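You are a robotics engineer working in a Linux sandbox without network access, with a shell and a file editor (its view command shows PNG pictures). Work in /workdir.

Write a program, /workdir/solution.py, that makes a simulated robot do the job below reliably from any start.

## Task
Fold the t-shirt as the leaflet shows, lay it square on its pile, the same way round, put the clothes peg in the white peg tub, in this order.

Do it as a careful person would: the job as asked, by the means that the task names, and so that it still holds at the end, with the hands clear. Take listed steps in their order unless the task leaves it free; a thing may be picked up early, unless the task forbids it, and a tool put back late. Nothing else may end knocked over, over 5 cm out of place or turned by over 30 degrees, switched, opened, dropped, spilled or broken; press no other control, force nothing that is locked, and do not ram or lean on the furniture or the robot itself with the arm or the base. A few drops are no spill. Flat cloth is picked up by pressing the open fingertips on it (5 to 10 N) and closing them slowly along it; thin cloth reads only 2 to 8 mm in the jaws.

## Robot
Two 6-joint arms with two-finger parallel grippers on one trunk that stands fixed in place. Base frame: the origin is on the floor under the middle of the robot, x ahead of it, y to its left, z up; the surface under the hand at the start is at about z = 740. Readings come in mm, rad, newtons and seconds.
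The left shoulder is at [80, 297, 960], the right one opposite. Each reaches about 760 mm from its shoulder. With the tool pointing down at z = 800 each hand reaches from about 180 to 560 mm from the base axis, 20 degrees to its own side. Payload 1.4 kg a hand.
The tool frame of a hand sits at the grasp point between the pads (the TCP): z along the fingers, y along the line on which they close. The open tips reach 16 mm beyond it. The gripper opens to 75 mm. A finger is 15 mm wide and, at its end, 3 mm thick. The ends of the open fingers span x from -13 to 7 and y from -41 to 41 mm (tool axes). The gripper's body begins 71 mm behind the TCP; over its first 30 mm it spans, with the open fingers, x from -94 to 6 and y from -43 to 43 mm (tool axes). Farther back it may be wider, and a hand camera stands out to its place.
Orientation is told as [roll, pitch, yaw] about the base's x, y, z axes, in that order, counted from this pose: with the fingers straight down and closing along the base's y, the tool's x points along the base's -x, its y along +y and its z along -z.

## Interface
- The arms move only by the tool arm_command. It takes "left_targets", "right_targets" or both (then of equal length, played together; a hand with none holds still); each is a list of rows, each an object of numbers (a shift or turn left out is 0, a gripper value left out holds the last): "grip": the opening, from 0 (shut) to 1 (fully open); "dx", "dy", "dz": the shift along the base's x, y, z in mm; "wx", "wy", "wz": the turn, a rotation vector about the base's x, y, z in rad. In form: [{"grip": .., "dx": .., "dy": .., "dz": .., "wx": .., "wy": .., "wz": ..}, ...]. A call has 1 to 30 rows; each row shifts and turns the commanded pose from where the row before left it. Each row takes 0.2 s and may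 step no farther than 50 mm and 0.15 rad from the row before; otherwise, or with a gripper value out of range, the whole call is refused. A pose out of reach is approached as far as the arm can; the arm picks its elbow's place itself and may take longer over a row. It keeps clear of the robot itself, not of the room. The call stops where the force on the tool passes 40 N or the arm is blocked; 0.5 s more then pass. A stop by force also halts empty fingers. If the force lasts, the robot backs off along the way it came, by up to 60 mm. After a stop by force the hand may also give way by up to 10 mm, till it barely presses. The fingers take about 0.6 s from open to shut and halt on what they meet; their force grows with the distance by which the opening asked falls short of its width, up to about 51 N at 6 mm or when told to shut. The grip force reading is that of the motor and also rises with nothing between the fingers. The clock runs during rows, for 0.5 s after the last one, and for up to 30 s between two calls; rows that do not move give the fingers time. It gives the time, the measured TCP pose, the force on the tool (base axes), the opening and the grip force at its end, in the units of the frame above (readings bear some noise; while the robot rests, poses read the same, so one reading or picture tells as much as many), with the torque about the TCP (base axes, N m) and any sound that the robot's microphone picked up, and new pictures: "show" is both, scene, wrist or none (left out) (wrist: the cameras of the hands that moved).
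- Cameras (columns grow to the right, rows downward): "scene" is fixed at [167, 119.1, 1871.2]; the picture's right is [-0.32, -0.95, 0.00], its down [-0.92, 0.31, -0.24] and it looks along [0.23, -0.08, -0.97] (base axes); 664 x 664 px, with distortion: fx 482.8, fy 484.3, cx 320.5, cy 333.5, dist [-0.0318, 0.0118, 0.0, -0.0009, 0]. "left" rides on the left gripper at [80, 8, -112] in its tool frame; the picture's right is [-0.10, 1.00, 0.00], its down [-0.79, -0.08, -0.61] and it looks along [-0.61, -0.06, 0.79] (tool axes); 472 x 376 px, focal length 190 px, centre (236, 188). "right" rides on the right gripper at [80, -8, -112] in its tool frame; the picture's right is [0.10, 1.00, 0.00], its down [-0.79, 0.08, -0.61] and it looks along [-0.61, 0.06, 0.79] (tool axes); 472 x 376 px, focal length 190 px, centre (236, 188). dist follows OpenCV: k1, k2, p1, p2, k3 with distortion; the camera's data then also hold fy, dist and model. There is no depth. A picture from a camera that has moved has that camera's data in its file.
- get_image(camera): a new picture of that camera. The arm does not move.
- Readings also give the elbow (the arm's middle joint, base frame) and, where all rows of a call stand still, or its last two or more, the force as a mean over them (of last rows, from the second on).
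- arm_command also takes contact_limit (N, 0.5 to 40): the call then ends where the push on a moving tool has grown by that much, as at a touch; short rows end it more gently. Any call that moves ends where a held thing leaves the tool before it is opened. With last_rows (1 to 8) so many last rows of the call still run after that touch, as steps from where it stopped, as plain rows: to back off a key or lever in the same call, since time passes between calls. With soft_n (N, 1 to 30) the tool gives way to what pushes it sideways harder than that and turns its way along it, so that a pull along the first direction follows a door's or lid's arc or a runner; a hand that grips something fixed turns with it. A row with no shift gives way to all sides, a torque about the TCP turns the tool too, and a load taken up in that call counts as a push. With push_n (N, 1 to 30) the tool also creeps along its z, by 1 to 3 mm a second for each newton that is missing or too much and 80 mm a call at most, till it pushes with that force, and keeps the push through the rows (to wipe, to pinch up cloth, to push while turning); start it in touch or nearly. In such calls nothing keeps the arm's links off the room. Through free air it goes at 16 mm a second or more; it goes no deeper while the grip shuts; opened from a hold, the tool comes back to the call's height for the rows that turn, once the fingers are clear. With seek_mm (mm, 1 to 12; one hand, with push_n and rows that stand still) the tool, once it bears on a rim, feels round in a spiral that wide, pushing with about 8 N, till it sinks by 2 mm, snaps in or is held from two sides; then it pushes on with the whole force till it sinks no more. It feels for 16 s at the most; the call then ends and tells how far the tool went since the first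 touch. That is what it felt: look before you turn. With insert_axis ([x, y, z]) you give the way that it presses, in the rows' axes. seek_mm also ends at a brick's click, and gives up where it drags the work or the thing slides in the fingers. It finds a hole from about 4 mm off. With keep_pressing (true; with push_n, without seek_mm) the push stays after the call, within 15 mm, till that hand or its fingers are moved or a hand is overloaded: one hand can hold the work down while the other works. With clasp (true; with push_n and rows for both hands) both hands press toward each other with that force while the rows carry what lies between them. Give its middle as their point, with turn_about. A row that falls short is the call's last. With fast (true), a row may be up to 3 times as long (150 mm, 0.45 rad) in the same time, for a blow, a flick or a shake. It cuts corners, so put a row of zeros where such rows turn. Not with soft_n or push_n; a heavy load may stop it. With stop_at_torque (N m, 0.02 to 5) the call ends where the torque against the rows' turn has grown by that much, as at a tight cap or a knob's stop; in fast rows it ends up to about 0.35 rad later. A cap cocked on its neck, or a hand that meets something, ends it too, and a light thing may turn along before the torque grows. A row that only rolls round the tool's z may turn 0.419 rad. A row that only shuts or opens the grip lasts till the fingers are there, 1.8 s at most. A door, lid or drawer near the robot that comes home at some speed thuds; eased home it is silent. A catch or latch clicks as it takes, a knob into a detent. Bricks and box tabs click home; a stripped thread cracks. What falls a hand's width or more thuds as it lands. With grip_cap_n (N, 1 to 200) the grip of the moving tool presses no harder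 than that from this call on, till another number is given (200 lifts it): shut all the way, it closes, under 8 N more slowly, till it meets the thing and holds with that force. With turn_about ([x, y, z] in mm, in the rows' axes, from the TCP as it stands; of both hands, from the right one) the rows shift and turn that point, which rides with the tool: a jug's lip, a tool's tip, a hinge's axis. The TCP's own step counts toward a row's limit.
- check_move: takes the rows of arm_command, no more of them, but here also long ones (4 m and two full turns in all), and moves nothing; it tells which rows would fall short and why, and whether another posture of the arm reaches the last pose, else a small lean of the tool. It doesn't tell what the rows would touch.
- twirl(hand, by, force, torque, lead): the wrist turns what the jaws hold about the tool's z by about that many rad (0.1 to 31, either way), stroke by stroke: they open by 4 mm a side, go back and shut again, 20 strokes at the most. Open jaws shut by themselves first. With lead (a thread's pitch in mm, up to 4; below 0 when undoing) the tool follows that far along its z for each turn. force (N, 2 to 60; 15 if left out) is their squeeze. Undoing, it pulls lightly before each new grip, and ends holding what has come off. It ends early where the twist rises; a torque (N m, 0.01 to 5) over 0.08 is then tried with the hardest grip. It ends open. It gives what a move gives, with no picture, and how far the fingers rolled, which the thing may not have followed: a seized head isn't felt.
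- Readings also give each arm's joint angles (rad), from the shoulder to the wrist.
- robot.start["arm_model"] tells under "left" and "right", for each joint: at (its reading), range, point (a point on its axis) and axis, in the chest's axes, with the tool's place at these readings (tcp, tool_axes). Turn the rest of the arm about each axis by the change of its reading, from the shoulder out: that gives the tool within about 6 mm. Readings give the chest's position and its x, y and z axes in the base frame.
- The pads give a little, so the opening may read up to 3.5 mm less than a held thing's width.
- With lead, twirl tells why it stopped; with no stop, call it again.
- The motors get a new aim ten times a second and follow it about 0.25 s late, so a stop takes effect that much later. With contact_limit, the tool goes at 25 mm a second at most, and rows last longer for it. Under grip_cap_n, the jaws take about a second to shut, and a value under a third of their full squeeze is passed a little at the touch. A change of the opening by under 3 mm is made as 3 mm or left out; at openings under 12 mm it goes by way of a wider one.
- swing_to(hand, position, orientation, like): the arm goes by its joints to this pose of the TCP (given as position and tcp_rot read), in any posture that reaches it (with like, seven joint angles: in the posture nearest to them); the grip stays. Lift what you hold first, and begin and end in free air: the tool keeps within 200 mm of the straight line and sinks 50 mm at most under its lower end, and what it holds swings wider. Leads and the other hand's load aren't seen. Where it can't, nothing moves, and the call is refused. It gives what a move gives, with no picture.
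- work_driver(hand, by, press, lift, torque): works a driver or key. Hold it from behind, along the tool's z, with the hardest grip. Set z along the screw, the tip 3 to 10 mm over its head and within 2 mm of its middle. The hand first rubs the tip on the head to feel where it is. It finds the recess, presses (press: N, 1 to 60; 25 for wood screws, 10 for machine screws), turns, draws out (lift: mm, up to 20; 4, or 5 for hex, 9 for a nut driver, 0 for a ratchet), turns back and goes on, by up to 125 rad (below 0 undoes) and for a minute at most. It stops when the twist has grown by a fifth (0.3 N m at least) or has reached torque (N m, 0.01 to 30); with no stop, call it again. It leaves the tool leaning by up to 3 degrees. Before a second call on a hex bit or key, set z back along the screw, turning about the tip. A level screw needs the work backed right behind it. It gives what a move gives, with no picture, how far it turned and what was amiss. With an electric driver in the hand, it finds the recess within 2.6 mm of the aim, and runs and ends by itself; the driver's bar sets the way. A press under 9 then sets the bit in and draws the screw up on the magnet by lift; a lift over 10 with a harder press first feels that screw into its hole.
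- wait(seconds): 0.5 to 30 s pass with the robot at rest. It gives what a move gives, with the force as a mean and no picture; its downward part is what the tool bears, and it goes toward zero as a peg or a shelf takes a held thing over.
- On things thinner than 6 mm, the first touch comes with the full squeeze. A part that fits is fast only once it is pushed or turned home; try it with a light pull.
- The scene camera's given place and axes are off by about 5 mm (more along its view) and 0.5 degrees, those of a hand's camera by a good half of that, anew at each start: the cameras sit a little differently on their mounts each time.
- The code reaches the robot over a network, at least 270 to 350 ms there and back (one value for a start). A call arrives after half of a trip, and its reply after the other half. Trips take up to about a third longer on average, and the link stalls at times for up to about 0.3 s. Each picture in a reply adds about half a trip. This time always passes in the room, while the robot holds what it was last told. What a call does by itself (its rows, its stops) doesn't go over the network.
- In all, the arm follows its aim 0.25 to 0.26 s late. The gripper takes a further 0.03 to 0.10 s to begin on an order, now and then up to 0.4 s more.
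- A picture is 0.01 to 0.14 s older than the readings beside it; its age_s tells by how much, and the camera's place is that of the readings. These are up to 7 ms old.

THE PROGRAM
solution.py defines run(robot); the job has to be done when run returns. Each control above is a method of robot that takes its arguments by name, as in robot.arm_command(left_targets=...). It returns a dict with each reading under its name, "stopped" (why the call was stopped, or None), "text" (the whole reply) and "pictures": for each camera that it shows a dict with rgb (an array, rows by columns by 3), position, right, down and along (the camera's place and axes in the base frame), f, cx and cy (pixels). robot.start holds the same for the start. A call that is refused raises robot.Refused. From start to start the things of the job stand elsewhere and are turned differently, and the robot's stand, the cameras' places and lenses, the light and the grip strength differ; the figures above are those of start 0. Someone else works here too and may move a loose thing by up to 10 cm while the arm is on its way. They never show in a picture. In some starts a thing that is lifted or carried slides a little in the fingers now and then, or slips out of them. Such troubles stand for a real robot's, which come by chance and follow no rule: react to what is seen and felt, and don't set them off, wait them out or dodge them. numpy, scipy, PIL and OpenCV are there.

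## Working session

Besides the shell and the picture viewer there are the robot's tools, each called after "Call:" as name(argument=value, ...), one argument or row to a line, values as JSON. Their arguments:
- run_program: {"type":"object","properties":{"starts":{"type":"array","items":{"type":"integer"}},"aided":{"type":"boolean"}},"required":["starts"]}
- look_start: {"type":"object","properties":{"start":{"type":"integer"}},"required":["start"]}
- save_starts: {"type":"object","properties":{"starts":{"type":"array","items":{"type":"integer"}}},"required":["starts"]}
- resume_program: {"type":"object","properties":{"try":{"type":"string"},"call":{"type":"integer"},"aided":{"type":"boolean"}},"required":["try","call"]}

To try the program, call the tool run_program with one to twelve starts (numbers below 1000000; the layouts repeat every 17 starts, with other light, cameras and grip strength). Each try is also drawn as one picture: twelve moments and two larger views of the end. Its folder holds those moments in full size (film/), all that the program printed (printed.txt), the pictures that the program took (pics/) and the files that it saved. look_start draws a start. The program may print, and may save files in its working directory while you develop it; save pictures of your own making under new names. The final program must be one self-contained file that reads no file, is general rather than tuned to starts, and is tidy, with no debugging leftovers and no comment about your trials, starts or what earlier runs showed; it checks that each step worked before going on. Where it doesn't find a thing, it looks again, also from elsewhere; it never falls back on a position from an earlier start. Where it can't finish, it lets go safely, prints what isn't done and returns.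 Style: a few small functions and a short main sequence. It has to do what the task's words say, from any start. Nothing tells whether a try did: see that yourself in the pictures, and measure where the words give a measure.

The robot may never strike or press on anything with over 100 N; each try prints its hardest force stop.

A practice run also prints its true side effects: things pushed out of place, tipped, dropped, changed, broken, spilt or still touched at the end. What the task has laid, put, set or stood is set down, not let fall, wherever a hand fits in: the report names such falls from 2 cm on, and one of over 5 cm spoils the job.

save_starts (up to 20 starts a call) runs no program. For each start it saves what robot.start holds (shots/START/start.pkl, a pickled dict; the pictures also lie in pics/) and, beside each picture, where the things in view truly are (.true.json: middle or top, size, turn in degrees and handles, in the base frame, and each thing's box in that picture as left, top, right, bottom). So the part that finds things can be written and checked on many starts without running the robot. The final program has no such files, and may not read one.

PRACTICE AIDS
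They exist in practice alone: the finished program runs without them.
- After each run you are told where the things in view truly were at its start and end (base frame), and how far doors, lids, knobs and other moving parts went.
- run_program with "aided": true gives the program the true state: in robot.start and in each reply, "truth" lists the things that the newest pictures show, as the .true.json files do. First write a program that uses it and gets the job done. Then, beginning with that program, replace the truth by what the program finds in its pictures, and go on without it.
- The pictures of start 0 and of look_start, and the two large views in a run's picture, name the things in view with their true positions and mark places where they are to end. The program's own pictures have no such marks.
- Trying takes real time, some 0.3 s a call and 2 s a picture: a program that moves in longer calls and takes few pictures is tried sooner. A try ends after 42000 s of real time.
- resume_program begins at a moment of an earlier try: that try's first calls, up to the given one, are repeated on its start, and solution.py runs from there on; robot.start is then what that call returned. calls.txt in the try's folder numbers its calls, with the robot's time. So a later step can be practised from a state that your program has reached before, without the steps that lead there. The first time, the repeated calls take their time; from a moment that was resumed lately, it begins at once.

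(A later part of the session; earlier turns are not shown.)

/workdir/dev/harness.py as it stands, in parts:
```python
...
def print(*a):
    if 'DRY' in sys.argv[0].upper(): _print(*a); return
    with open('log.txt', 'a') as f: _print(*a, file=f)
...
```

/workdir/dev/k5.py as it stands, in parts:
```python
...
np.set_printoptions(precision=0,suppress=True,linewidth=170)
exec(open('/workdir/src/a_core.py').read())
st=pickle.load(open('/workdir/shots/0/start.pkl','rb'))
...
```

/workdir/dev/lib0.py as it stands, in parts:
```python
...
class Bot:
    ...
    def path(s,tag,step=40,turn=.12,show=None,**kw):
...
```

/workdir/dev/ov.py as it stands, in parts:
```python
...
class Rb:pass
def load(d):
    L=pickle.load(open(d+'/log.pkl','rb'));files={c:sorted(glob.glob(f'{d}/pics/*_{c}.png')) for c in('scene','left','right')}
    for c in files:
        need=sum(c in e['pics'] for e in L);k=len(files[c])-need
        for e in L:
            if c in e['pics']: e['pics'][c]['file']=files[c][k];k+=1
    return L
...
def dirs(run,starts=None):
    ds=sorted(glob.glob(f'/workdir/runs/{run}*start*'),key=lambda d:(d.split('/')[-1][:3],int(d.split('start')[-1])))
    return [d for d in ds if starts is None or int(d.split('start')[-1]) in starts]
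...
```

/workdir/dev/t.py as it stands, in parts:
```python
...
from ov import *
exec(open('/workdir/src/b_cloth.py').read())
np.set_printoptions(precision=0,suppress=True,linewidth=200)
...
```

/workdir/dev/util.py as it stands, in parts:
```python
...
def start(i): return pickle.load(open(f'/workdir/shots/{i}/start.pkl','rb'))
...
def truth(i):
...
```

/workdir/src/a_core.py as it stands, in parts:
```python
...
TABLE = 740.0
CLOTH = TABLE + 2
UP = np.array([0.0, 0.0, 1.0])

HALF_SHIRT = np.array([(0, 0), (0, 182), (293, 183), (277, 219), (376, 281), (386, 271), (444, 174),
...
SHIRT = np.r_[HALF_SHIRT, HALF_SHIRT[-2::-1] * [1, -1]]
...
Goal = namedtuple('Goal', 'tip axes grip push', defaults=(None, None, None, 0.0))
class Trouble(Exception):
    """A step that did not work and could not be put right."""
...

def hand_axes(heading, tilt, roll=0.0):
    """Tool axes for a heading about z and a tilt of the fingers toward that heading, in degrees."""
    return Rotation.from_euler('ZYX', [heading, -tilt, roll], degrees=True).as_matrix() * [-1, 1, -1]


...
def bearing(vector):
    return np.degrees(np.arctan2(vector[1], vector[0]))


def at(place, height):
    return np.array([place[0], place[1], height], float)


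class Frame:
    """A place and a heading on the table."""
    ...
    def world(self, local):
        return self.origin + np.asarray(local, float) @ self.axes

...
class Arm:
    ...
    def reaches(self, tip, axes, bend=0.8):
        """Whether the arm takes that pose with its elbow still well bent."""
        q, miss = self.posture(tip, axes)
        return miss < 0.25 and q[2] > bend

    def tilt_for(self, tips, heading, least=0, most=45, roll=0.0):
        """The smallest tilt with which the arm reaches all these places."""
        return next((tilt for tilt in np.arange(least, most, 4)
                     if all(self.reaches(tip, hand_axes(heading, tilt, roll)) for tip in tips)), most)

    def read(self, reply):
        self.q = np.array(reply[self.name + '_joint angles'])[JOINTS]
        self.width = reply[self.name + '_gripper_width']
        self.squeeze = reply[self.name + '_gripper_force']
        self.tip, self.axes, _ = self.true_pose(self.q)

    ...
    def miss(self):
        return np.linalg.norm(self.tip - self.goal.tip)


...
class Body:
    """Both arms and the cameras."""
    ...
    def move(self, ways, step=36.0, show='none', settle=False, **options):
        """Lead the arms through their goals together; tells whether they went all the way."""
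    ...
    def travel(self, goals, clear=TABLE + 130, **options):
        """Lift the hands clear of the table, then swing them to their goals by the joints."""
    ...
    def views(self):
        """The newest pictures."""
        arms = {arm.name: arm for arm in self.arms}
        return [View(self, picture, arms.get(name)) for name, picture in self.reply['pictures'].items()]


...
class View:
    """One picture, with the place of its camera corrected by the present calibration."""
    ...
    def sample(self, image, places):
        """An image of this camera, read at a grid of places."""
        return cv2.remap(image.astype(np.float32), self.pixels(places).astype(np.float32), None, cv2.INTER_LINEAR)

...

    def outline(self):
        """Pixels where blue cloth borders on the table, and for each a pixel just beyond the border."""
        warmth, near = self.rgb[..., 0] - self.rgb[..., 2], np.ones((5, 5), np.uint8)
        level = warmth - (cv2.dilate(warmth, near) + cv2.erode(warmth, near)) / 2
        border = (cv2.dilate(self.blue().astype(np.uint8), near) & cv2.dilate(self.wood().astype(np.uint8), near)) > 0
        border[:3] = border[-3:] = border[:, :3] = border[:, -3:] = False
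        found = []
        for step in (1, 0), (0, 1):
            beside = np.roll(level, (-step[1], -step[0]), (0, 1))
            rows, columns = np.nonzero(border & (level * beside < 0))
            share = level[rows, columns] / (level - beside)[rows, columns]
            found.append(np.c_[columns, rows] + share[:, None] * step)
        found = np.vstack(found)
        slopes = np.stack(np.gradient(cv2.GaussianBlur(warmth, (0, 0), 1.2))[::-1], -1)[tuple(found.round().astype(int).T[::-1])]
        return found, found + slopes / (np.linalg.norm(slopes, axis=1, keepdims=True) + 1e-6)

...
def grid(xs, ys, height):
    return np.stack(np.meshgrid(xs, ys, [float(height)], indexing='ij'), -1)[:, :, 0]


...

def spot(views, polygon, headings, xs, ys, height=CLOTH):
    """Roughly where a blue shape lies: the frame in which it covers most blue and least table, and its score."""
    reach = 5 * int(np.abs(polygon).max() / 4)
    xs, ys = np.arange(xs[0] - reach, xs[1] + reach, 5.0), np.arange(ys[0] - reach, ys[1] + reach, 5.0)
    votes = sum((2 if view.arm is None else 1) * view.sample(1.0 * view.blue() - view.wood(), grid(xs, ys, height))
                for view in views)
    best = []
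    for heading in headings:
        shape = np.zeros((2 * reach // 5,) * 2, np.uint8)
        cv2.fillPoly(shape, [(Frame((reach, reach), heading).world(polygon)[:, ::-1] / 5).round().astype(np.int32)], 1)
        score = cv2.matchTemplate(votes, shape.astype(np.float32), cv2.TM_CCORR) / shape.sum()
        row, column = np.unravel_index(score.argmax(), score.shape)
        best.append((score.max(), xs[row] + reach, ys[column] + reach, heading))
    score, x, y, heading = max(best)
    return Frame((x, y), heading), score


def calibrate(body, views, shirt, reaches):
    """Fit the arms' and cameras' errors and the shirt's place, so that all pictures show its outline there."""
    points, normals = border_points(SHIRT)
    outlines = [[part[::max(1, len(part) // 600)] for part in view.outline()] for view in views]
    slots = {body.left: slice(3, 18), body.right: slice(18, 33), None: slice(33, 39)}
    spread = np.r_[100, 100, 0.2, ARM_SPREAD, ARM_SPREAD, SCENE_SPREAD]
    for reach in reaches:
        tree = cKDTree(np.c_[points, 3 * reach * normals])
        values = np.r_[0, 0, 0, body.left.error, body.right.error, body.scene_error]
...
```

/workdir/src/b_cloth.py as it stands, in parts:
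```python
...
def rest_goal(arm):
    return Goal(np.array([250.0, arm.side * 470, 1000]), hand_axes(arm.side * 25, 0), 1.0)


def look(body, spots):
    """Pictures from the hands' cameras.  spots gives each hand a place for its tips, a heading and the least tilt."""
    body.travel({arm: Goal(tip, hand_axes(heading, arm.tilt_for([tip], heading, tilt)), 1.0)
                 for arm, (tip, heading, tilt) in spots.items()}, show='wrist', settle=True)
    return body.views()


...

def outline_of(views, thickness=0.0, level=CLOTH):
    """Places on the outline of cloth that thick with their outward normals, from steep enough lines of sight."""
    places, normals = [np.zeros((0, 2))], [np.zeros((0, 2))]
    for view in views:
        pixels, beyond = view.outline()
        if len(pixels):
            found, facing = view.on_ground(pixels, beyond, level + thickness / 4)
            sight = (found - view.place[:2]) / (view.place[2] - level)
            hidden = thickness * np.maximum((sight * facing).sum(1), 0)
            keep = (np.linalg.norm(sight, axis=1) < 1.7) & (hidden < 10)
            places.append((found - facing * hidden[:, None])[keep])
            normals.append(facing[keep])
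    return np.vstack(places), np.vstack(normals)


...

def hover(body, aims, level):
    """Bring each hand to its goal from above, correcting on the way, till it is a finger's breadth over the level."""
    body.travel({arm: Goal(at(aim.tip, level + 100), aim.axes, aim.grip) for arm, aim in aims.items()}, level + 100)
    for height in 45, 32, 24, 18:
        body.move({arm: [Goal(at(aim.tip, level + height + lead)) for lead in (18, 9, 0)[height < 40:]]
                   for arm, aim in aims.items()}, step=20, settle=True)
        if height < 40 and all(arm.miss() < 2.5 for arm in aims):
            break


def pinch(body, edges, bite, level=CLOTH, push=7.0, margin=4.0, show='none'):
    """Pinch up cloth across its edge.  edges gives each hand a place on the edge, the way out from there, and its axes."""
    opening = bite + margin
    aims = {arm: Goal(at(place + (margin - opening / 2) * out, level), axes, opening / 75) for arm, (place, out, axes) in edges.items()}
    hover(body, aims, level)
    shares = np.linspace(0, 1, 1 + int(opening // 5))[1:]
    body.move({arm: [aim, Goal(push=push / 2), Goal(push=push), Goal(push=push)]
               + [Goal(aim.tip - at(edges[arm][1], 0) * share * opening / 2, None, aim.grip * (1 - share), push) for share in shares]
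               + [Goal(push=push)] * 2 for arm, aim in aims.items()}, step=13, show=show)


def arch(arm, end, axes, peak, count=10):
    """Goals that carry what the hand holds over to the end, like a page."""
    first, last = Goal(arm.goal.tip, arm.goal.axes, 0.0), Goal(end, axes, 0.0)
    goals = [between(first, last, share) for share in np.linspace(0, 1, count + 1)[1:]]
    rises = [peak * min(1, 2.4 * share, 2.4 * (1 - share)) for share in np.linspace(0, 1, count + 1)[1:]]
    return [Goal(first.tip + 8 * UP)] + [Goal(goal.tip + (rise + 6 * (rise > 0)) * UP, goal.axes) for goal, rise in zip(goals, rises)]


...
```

```bash
cd /workdir; cp src/a_core.py dev/a_core_r012.py; cp src/b_cloth.py dev/b_cloth_r012.py
python - <<'E'
import re
p='/workdir/src/a_core.py';s=open(p).read()
s=s.replace('''CLOTH = TABLE + 2
''','''CLOTH = TABLE + 2
PILE = TABLE + 41
''')
s=s.replace('''def hand_axes(heading, tilt, roll=0.0):
    """Tool axes for a heading about z and a tilt of the fingers toward that heading, in degrees."""
    return Rotation.from_euler('ZYX', [heading, -tilt, roll], degrees=True).as_matrix() * [-1, 1, -1]
''','''def hand_axes(heading, tilt, lean=0.0):
    """Tool axes for a heading about z, with the fingers tilted toward it and leaned to its left, in degrees."""
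    return Rotation.from_euler('ZXY', [heading, lean, -tilt], degrees=True).as_matrix() * [-1, 1, -1]
''')
s=s.replace('''    def tilt_for(self, tips, heading, least=0, most=45, roll=0.0):
        """The smallest tilt with which the arm reaches all these places."""
        return next((tilt for tilt in np.arange(least, most, 4)
                     if all(self.reaches(tip, hand_axes(heading, tilt, roll)) for tip in tips)), most)
''','''    def tilt_for(self, tips, heading, least=0, most=45):
        """The smallest tilt with which the arm reaches all these places."""
        return next((tilt for tilt in np.arange(least, most, 4)
                     if all(self.reaches(tip, hand_axes(heading, tilt)) for tip in tips)), most)
''')
s=s.replace('''    def outline(self):
''','''    def red(self):
        red, green, blue = np.moveaxis(self.rgb, -1, 0)
        return (red > 1.9 * green + 10) & (green < 1.45 * blue + 8)

    def cloth_votes(self):
        """1 for pixels of blue cloth, -1 for those of the table."""
        return 1.0 * self.blue() - self.wood()

    def white_votes(self):
        """1 for pixels that are bright and paler than the table, -1 for those of the table or of blue cloth."""
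        wood = np.median(self.rgb[self.wood()], axis=0) if self.wood().any() else np.ones(3)
        paleness = np.log((self.rgb[..., 2] + 5) / (self.rgb[..., 0] + 5) * (wood[0] + 5) / (wood[2] + 5))
        return np.where((paleness < 0.14) | self.blue(), -1.0, 1.0) * (self.rgb.sum(-1) > 0.35 * wood.sum())

    def outline(self):
''')
old=s[s.index('def spot('):s.index('def calibrate(')]
new='''def box(length, width):
    return np.array([(-1, -1), (-1, 1), (1, 1), (1, -1)]) * [length / 2, width / 2]


def spot(views, votes, polygon, headings, xs, ys, heights=(CLOTH,), cell=5.0):
    """The frame in which a shape has most votes within it and fewest around it, and its score from -1 to 1."""
    reach = cell * int(np.abs(polygon).max() * 1.3 / cell + 4)
    xs, ys = np.arange(xs[0] - reach, xs[1] + reach, cell), np.arange(ys[0] - reach, ys[1] + reach, cell)
    maps = [np.min([view.sample(votes(view), grid(xs, ys, height)) for height in heights], axis=0) for view in views]
    tally = sum(maps) / np.maximum(sum(np.abs(one) for one in maps), 1)
    best = []
    for heading in headings:
        shape = np.zeros((int(2 * reach / cell) + 1,) * 2, np.uint8)
        cv2.fillPoly(shape, [(Frame((reach, reach), heading).world(polygon)[:, ::-1] / cell).round().astype(np.int32)], 1)
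        ring = cv2.dilate(shape, np.ones((int(30 / cell) | 1,) * 2, np.uint8)) - shape
        score = cv2.matchTemplate(tally, np.float32(0.65 * shape / shape.sum() - 0.35 * ring / ring.sum()), cv2.TM_CCORR)
        row, column = np.unravel_index(score.argmax(), score.shape)
        best.append((score.max(), xs[row] + reach, ys[column] + reach, heading))
    score, x, y, heading = max(best)
    return Frame((x, y), heading), score


'''
s=s.replace(old,new)
open(p,'w').write(s)
E
cat > /tmp/t1.py <<'E'
import sys;sys.path.insert(0,'/workdir/dev')
from ov import *
import time
for i in range(17):
    r=Rb();r.start=util.start(i);b=Body(r);T=util.truth(i);vs=b.views();t=T['blue club t-shirt']
    t0=time.process_time();f,sc=spot(vs,View.cloth_votes,SHIRT,(0,-8,8),(110,350),(-330,330))
    o=f.origin-(t['own_corners'][0][0],t['neck'][1])
    p,ps=spot(vs,View.cloth_votes,box(244,215),range(-30,31,5),(250,480),(t['neck'][1]+300,640),(PILE-8,))
    u,us=spot(vs,View.white_votes,box(125,85),range(0,180,10),(200,700),(100,650),(TABLE+30,TABLE+4))
    tt=T.get('peg tub') or T.get('white peg tub');c=np.array((tt.get('centre') or tt['top'])[:2])
    print(i,o,f.heading,round(sc,2),'| pile',p.origin-T['pile']['centre'][:2],p.heading-T['pile']['yaw']-90,round(ps,2),'| tub',u.origin-c,(u.heading-tt['yaw']+90)%180-90,round(us,2),round(time.process_time()-t0,1))
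E
python /tmp/t1.py
```

```text
0 [11.  0.] 0 0.85 | pile [ 1. -6.] -2.0 0.36 | tub [16.  2.] 15.0 0.59 0.2
1 [-4.  5.] 0 0.7 | pile [7. 9.] -4.0 0.61 | tub [  93. -184.] 0.0 0.56 0.2
2 [  1. -10.] 0 0.8 | pile [ 32. -11.] 10.0 0.31 | tub [ 4. -8.] -4.0 0.58 0.1
3 [-9.  0.] 0 0.69 | pile [  5. -11.] -3.0 0.64 | tub [ 28. -19.] 2.0 0.24 0.1
4 [-14.   0.] 0 0.73 | pile [12.  1.] -12.0 0.54 | tub [ 104. -253.] -7.0 0.11 0.1
5 [  1. -25.] 0 0.76 | pile [ -6. -16.] 3.0 0.44 | tub [-359.  -76.] 88.0 0.34 0.1
6 [-4.  0.] 0 0.76 | pile [1. 0.] 3.0 0.52 | tub [ 162. -213.] 17.0 0.55 0.1
7 [ -9. -10.] 0 0.75 | pile [-4. -8.] -1.0 0.57 | tub [18. -7.] 3.0 0.35 0.1
8 [-4. 10.] 0 0.78 | pile [-8. -4.] 3.0 0.33 | tub [-382.  109.] -37.0 0.4 0.1
9 [-4. -5.] 0 0.71 | pile [-4. -9.] -1.0 0.57 | tub [-3.  2.] -4.0 0.44 0.1
10 [1. 0.] 0 0.64 | pile [-9.  3.] -4.0 0.64 | tub [3. 1.] -1.0 0.4 0.1
11 [-4.  5.] 0 0.87 | pile [12. -5.] 3.0 0.7 | tub [108. -10.] 0.0 0.42 0.1
12 [6. 5.] 0 0.84 | pile [-10.   0.] 2.0 0.58 | tub [15.  9.] -3.0 0.45 0.1
13 [-4.  0.] 0 0.78 | pile [17. -4.] 2.0 0.59 | tub [12.  9.] -2.0 0.69 0.1
14 [  1. -10.] 0 0.74 | pile [  7. -14.] -9.0 0.44 | tub [-280.  -62.] 87.0 0.28 0.1
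15 [-4. 10.] 0 0.74 | pile [4. 6.] -3.0 0.7 | tub [ 151. -232.] -10.0 0.54 0.1
16 [-4.  5.] 0 0.82 | pile [1. 7.] -7.0 0.44 | tub [ 108. -211.] 38.0 0.42 0.1
```

```bash
cd /workdir; python - <<'E'
p='/workdir/src/b_cloth.py';s=open(p).read()
old=s[s.index('def look(body'):s.index('def outline_of(')]
new='''def put_aside(body, *arms):
    goals = {arm: rest_goal(arm) for arm in arms if np.linalg.norm(arm.tip - rest_goal(arm).tip) > 30}
    if goals:
        body.travel(goals, TABLE + 160)


def look(body, spots):
    """Pictures from the hands' cameras.  spots gives each hand a place for its tips, a heading and the least tilt."""
    body.travel({arm: Goal(tip, hand_axes(heading, arm.tilt_for([tip], heading, tilt)), 1.0)
                 for arm, (tip, heading, tilt) in spots.items()}, show='wrist', settle=True)
    return body.views()


def look_at(body, frame, u, v=135, height=210, tilt=-8, heading=0):
    """Pictures from both hands, held on either side of a frame's middle line."""
    return look(body, {arm: (at(frame.world((u, arm.side * v)), TABLE + height), arm.side * heading, tilt) for arm in body.arms})


def look_down(body, place, height=250):
    """A picture from the nearer hand, held over a place."""
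    arm, other = body.arms if place[1] > 0 else body.arms[::-1]
    put_aside(body, other)
    return look(body, {arm: (at(place, TABLE + height), bearing(place - arm.base) / 2, -8)})


def search(body, what, find, places):
    """Look down on one place after another, till find makes the thing out in the picture."""
    for place in places:
        found = find(look_down(body, np.array(place, float)))
        if found is not None:
            return found
    raise Trouble(what + ' was not found')


def survey(body):
    """Find the flat shirt and calibrate both arms on its outline."""
    views = body.views()
    for x in 300, 400, 230, None:
        shirt, score = spot(views, View.cloth_votes, SHIRT, (0, -8, 8), (110, 350), (-330, 330))
        if score > 0.5:
            break
        if x is None:
            raise Trouble('the flat t-shirt was not found')
        views += look_at(body, Frame((x, 0), 0), 0, 170, 300)
    shirt, _ = calibrate(body, views, shirt, [40, 30, 25, 20, 15, 10, 7, 5, 3])
    for place in (225, 160, 210, 10, -10), (160, 190, 160, 15, -60), (100, 180, 150, -25, 0), (280, 220, 200, -5, 20), (350, 150, 140, 30, -10):
        views += look_at(body, shirt, *place)
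        shirt, matched = calibrate(body, views, shirt, [15, 10, 6, 4, 3, 2, 2])
    if sum(matched) < 1000:
        raise Trouble('the t-shirt does not lie flat')
    return shirt


'''
s=s.replace(old,new)
old=s[s.index('def hover('):s.index('def arch(')]
new='''def hover(body, aims, level):
    """Bring each hand to its goal from above, correcting on the way, till it is a finger's breadth over the level."""
    body.travel({arm: Goal(at(aim.tip, level + 100), aim.axes, aim.grip) for arm, aim in aims.items()}, level + 100)
    for height in 45, 32, 24, 18:
        body.move({arm: [Goal(at(aim.tip, level + height + lead)) for lead in (18, 9, 0)[height < 40:]]
                   for arm, aim in aims.items()}, step=20, settle=True)
        if height < 40 and all(arm.miss() < 2.5 for arm in aims):
            break


def pinch(body, spots, opening, thickness=2.0, push=7.0):
    """Pinch up cloth across its edge.  spots gives each hand a place for its inner finger, the way to the edge, and its axes."""
    aims = {arm: Goal(at(place + opening / 2 * out, CLOTH + thickness / 6), axes, opening / 75) for arm, (place, out, axes) in spots.items()}
    hover(body, aims, CLOTH + thickness / 2)
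    shares = np.linspace(0, 1, 1 + int(opening // 5))[1:]
    body.move({arm: [aim, Goal(push=push / 2), Goal(push=push), Goal(push=push)]
               + [Goal(aim.tip - at(spots[arm][1], 0) * share * opening / 2, None, aim.grip * (1 - share), push) for share in shares]
               + [Goal(push=push)] * 2 for arm, aim in aims.items()}, step=13)


'''
s=s.replace(old,new)
open(p,'w').write(s)
E
grep -h "^shirt" runs/012_start*/log.txt | cut -c1-150; grep -h -E "^strip|sleeve|refit" runs/012_start{0,3,7}/log.txt | cut -c1-150; grep -h "fold_hem" runs/012_start{0,7,10}/log.txt | awk '{print $1,$5,$(NF-1),$NF}' | tr '\n' ';'
```

```text
shirt [164.4  26.6] 0.09109203233734421 [268, 298, 339, 674, 346, 892, 512, 653, 430, 486, 282, 428, 541]
shirt [163.2 -72.7] -0.28061079384426013 [274, 706, 416, 676, 351, 884, 469, 624, 302, 497, 512, 395, 465]
shirt [175.2  29. ] -0.06833049745003704 [161, 604, 400, 588, 370, 961, 475, 657, 366, 480, 529, 425, 509]
shirt [162.8 -21.6] -0.33421860464352504 [389, 627, 470, 339, 270, 1031, 500, 849, 786, 522, 300, 518, 540]
shirt [ 175.4 -117. ] 0.025335697807434457 [244, 380, 453, 660, 325, 969, 501, 764, 435, 522, 513, 515, 537]
shirt [167.9 -23.1] -0.03331264609531207 [373, 331, 341, 674, 362, 899, 479, 687, 370, 487, 522, 428, 535]
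shirt [227.5  81. ] 0.14478414005277399 [252, 796, 406, 559, 325, 809, 467, 600, 408, 403, 511, 352, 514]
shirt [173.6  28.8] 0.6088972286573014 [397, 361, 363, 659, 329, 976, 433, 731, 617, 491, 523, 467, 431]
shirt [170.6  81.4] -0.17510856713422468 [188, 992, 397, 593, 365, 967, 518, 887, 434, 535, 533, 523, 516]
shirt [ 168.9 -119.2] 0.21665706771266827 [184, 343, 414, 707, 391, 1007, 505, 857, 456, 521, 525, 433, 539]
shirt [172.3 -67.5] 0.30329481909136063 [273, 609, 331, 692, 381, 915, 509, 675, 445, 503, 525, 449, 533]
shirt [167.2 -70.7] -0.2288122758314245 [278, 744, 355, 658, 277, 978, 469, 635, 729, 497, 245, 407, 497]
   sleeve [341.8 263.2] 13 1.0
refit [163.2  33.6] -0.7487998373117035 1.0 left edge [100.4 101.2  98.7  98.2  98.3]
   sleeve [ 353.9 -276.3] -7 1.0
strip [401.6  21. ] -0.6363623839067477 [473.3 216. ] 0.5
strip [488.2  12.6] 1.9620169855598273 [465.5 214.8] 0.0
   sleeve [340.  267.9] 12 0.8042553191489362
refit [220.8  88.4] 0.5335192763996405 0.9892262487757101 left edge [95.5 98.3 89.  93.6 94.1]
   sleeve [ 344.2 -275.7] -10 0.7319148936170212
strip [458.1  77.8] 1.4510218830959467 [473.8 212.4] 0.25
strip [488.5  75.8] -0.5097925452050073 [467.8 214.3] 0.0
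   sleeve [343.3 263.7] 12 1.0
refit [ 165.8 -109.9] -0.6868745939591152 1.0 left edge [101.8 100.9  93.1  98.9  98. ]
   sleeve [ 354.5 -271.9] -7 1.0
strip [ 403.3 -116.6] -0.7677897304105314 [472.  206.6] 0.5
strip [ 486.6 -131. ] 1.312201895942961 [466.4 204.9] 0.0
52 l 3.0 50.4;52 r 4.9 5.2;53 l 3.0 51.1;53 r 4.9 5.6;54 l 3.0 50.6;54 r 4.9 6.0;52 l 3.2 54.0;52 r 2.5 54.0;53 l 3.2 54.2;53 r 2.5 53.4;54 l 3.2 54.5;54 r 2.5 53.6;54 l 3.2 53.0;54 r 4.2 8.2;55 l 3.2 53.0;55 r 4.2 7.8;56 l 3.2 52.8;56 r 4.2 8.4;
```

```bash
cd /workdir; python - <<'E'
import sys;sys.path.insert(0,'/workdir/dev')
from ov import *
for run in('012','007'):
  for d in dirs(run,None):
    L=load(d);out=[]
    for i,e in enumerate(L):
        if e['who']=='pinch':
            for a in e['moved']:
                f=lambda x:f"{x['rep'][a+'_gripper_width']:.1f}/{x['rep'][a+'_gripper_force']:.0f}"
                out.append(f"{a[0]} {f(e)}>{f(L[i+1])}"+(f">{f(L[i+2])}" if L[i+2]['who']=='fold_hem' else ''))
    print(d[-7:],' | '.join(out[:7]))
d=dirs('012',[0])[0];L=load(d);print(L[51]['rep']['text'][:900])
E
sed -n 50,53p runs/012_start0/calls.txt | cut -c1-300
```

```text
_start0 l 3.0/22>3.0/23 | l 3.4/51>3.4/51 | r 4.2/10>4.2/10 | r 3.8/19>3.8/19 | l 3.4/51>3.0/50>3.0/51 | r 5.3/8>4.9/5>4.9/6
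_start1 l 3.5/21>3.5/21 | l 3.8/12>3.8/11 | r 3.8/24>3.5/24 | r 3.8/15>3.8/14 | l 0.0/42>0.0/42 | r 3.2/54>3.2/54 | l 2.6/19>2.6/19>2.6/19
_start2 l 4.0/20>4.0/19 | l 3.4/16>3.2/14 | r 3.4/17>3.4/17 | r 4.8/10>4.6/9 | l 4.2/13>4.0/11>4.0/11 | r 2.9/12>2.9/12>2.9/12
_start3 l 2.7/50>2.7/51 | l 4.4/15>4.1/14 | r 2.7/51>2.7/51 | r 4.1/14>3.7/14 | l 2.4/19>2.0/19 | r 3.1/51>3.1/51 | l 16.3/0>2.0/51
_start5 l 3.6/58>3.6/59 | l 4.7/15>4.5/14 | r 3.1/59>3.1/59 | r 4.0/11>3.8/9 | l 3.1/59>3.1/59>3.1/59 | r 3.4/59>3.2/58>3.2/59
_start6 l 3.3/11>3.3/12 | l 3.0/53>3.0/53 | r 4.1/16>4.1/16 | r 3.7/8>3.3/7 | l 0.0/33>0.0/32 | r 4.8/10>4.4/9 | l 35.9/0>0.0/44
_start7 l 4.0/12>4.0/11 | l 4.7/9>4.7/9 | r 4.3/10>4.3/9 | r 3.2/54>3.2/54 | l 3.2/54>3.2/54>3.2/54 | r 2.5/54>2.5/54>2.5/53
_start8 l 4.1/16>4.1/16 | l 2.8/56>2.7/56 | r 2.9/56>2.9/56 | r 3.4/56>3.4/56 | l 3.4/56>3.4/56>3.2/56 | r 4.9/8>4.8/8>4.5/6
_start9 l 2.8/60>2.8/60 | l 3.0/60>2.8/60 | r 2.8/60>2.8/60 | r 3.2/60>3.2/60 | l 1.5/60>1.5/60 | r 2.8/60>2.8/60 | l 1.8/60>1.8/59
start10 l 3.6/9>3.8/9 | l 3.1/53>2.9/53 | r 4.4/9>4.3/8 | r 2.1/53>2.0/53 | l 3.2/53>3.2/53>3.2/53 | r 4.3/8>4.2/8>4.2/8
start11 l 2.7/60>2.7/60 | l 3.9/8>3.9/7 | r 2.7/60>2.7/60 | r 4.7/14>4.7/14 | l 4.3/12>3.9/10>3.9/10 | r 3.9/17>3.9/16>3.9/16
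start12 l 2.4/10>2.4/10 | l 2.2/58>2.2/58 | r 4.0/16>4.0/16 | r 3.2/58>3.4/58 | l 3.2/58>3.2/58>3.2/58 | r 4.8/9>4.6/8>4.6/8
_start0 l 3.4/11>3.4/11 | l 4.6/11>4.6/10 | r 4.2/16>4.2/15 | r 3.0/17>3.0/15 | l 1.5/51>1.5/52>1.5/52 | r 3.8/20>3.8/20>3.8/19 | l 4.2/12>4.2/11
_start1 l 3.8/17>3.8/18 | l 2.2/17>1.9/15 | r 4.2/14>4.2/14 | r 4.5/17>4.5/16 | l 1.9/8>1.9/7>1.9/8 | r 4.5/54>4.2/54>4.5/54 | l 4.2/14>3.8/12
_start2 l 3.0/52>3.0/53 | l 2.7/10>2.7/9 | r 4.0/8>4.0/9 | r 4.4/9>4.0/8 | r 2.3/20>2.3/20>2.3/20 | l 5.5/6>3.6/53
_start3 l 3.7/18>3.7/18 | l 3.7/20>3.7/20 | r 2.7/51>2.7/51 | r 3.1/51>3.1/50 | l 0.0/40>0.0/39>0.0/39 | r 4.4/12>4.1/10>4.1/10
_start5 l 2.9/58>2.9/60 | l 4.3/20>4.1/18 | r 4.0/20>4.0/20 | r 3.6/19>3.4/18 | l 35.6/0>2.2/59>2.0/59 | l 7.7/44>7.6/42
_start6 l 3.0/53>3.0/53 | l 3.3/53>3.3/53 | r 3.0/53>3.0/53 | r 3.3/10>3.3/9 | l 35.1/0>0.0/39>0.0/39 | r 35.5/0>3.3/53>3.3/53 | l 0.0/41>0.0/41
_start7 l 4.3/16>4.0/16 | l 4.3/10>4.3/9 | r 4.3/13>4.3/14 | r 5.4/7>2.9/54 | l 5.4/6>2.9/54>2.9/54 | r 3.6/8>3.6/7>3.6/7
_start8 l 3.8/10>3.8/11 | l 4.3/6>2.5/56 | r 3.4/21>3.4/22 | r 4.8/6>3.1/56 | r 2.7/56>2.7/56>2.7/56
_start9 l 2.8/60>2.8/60 | l 4.0/7>2.5/60 | r 3.5/16>3.5/16 | r 3.0/60>3.2/60 | l 36.0/0>1.2/60>1.2/60 | r 36.0/0>2.2/61>2.2/60 | l 7.0/22>6.5/18
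start10 l 3.9/16>3.9/16 | l 4.7/6>2.9/53 | r 4.2/15>4.2/15 | r 4.5/6>2.9/53 | l 4.0/6>2.1/53>2.1/53 | r 3.8/14>3.6/14>3.6/13 | l 4.2/53>4.2/53
start11 l 4.3/11>4.3/11 | l 3.5/22>3.1/22 | r 2.7/60>2.7/60 | r 4.7/14>4.3/12 | l 3.5/19>3.5/18>3.5/18 | r 3.5/16>3.5/15>3.5/15
start12 l 4.0/14>4.0/14 | l 2.8/58>2.8/58 | r 4.8/7>4.8/6 | r 3.4/58>3.4/58 | l 35.6/0>0.0/45>0.0/45 | r 35.6/0>2.4/58>2.4/58 | l 7.6/53>7.0/50
t: 159.5
left_position: [282.3, 70.2, 785.1]
left_tcp_rot: [0.19, -0.595, -1.562]
left_contact_force: [-2.5, -1.1, -4.0]
left_ft_torque: [-0.12, -0.01, 0.06]
left_gripper_width: 3.0
left_gripper_force: 50.4
left_joint angles: [0.744, 0.225, 0.0, 2.567, -0.215, 1.295, -0.681]
left_elbow: [118.0, 247.1, 1217.2]
right_position: [294.7, -64.8, 779.2]
right_tcp_rot: [-0.106, -0.578, 1.559]
right_contact_force: [-1.4, 0.5, -5.0]
right_ft_torque: [0.12, -0.01, -0.07]
right_gripper_width: 4.9
right_gripper_force: 5.2
right_joint angles: [0.7, 0.309, 0.0, 2.443, -0.094, 1.222, -0.74]
right_elbow: [137.1, -235.0, 1211.2]
left joints allow a turn about the tool's z of: [1.396, -2.967]
right joints allow a turn about the tool's z of: [2.967, -1.222]
chest position: [0.0, 0.0, 960.0]
chest axes: [[1.0, 0.0, 0.0], [0.0, 1.0, 0.0], [0.0, 0.0, 1.0]]
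50 154.5 s arm_command
51 158.2 s arm_command
52 159.5 s arm_command
53 163.9 s arm_command
```

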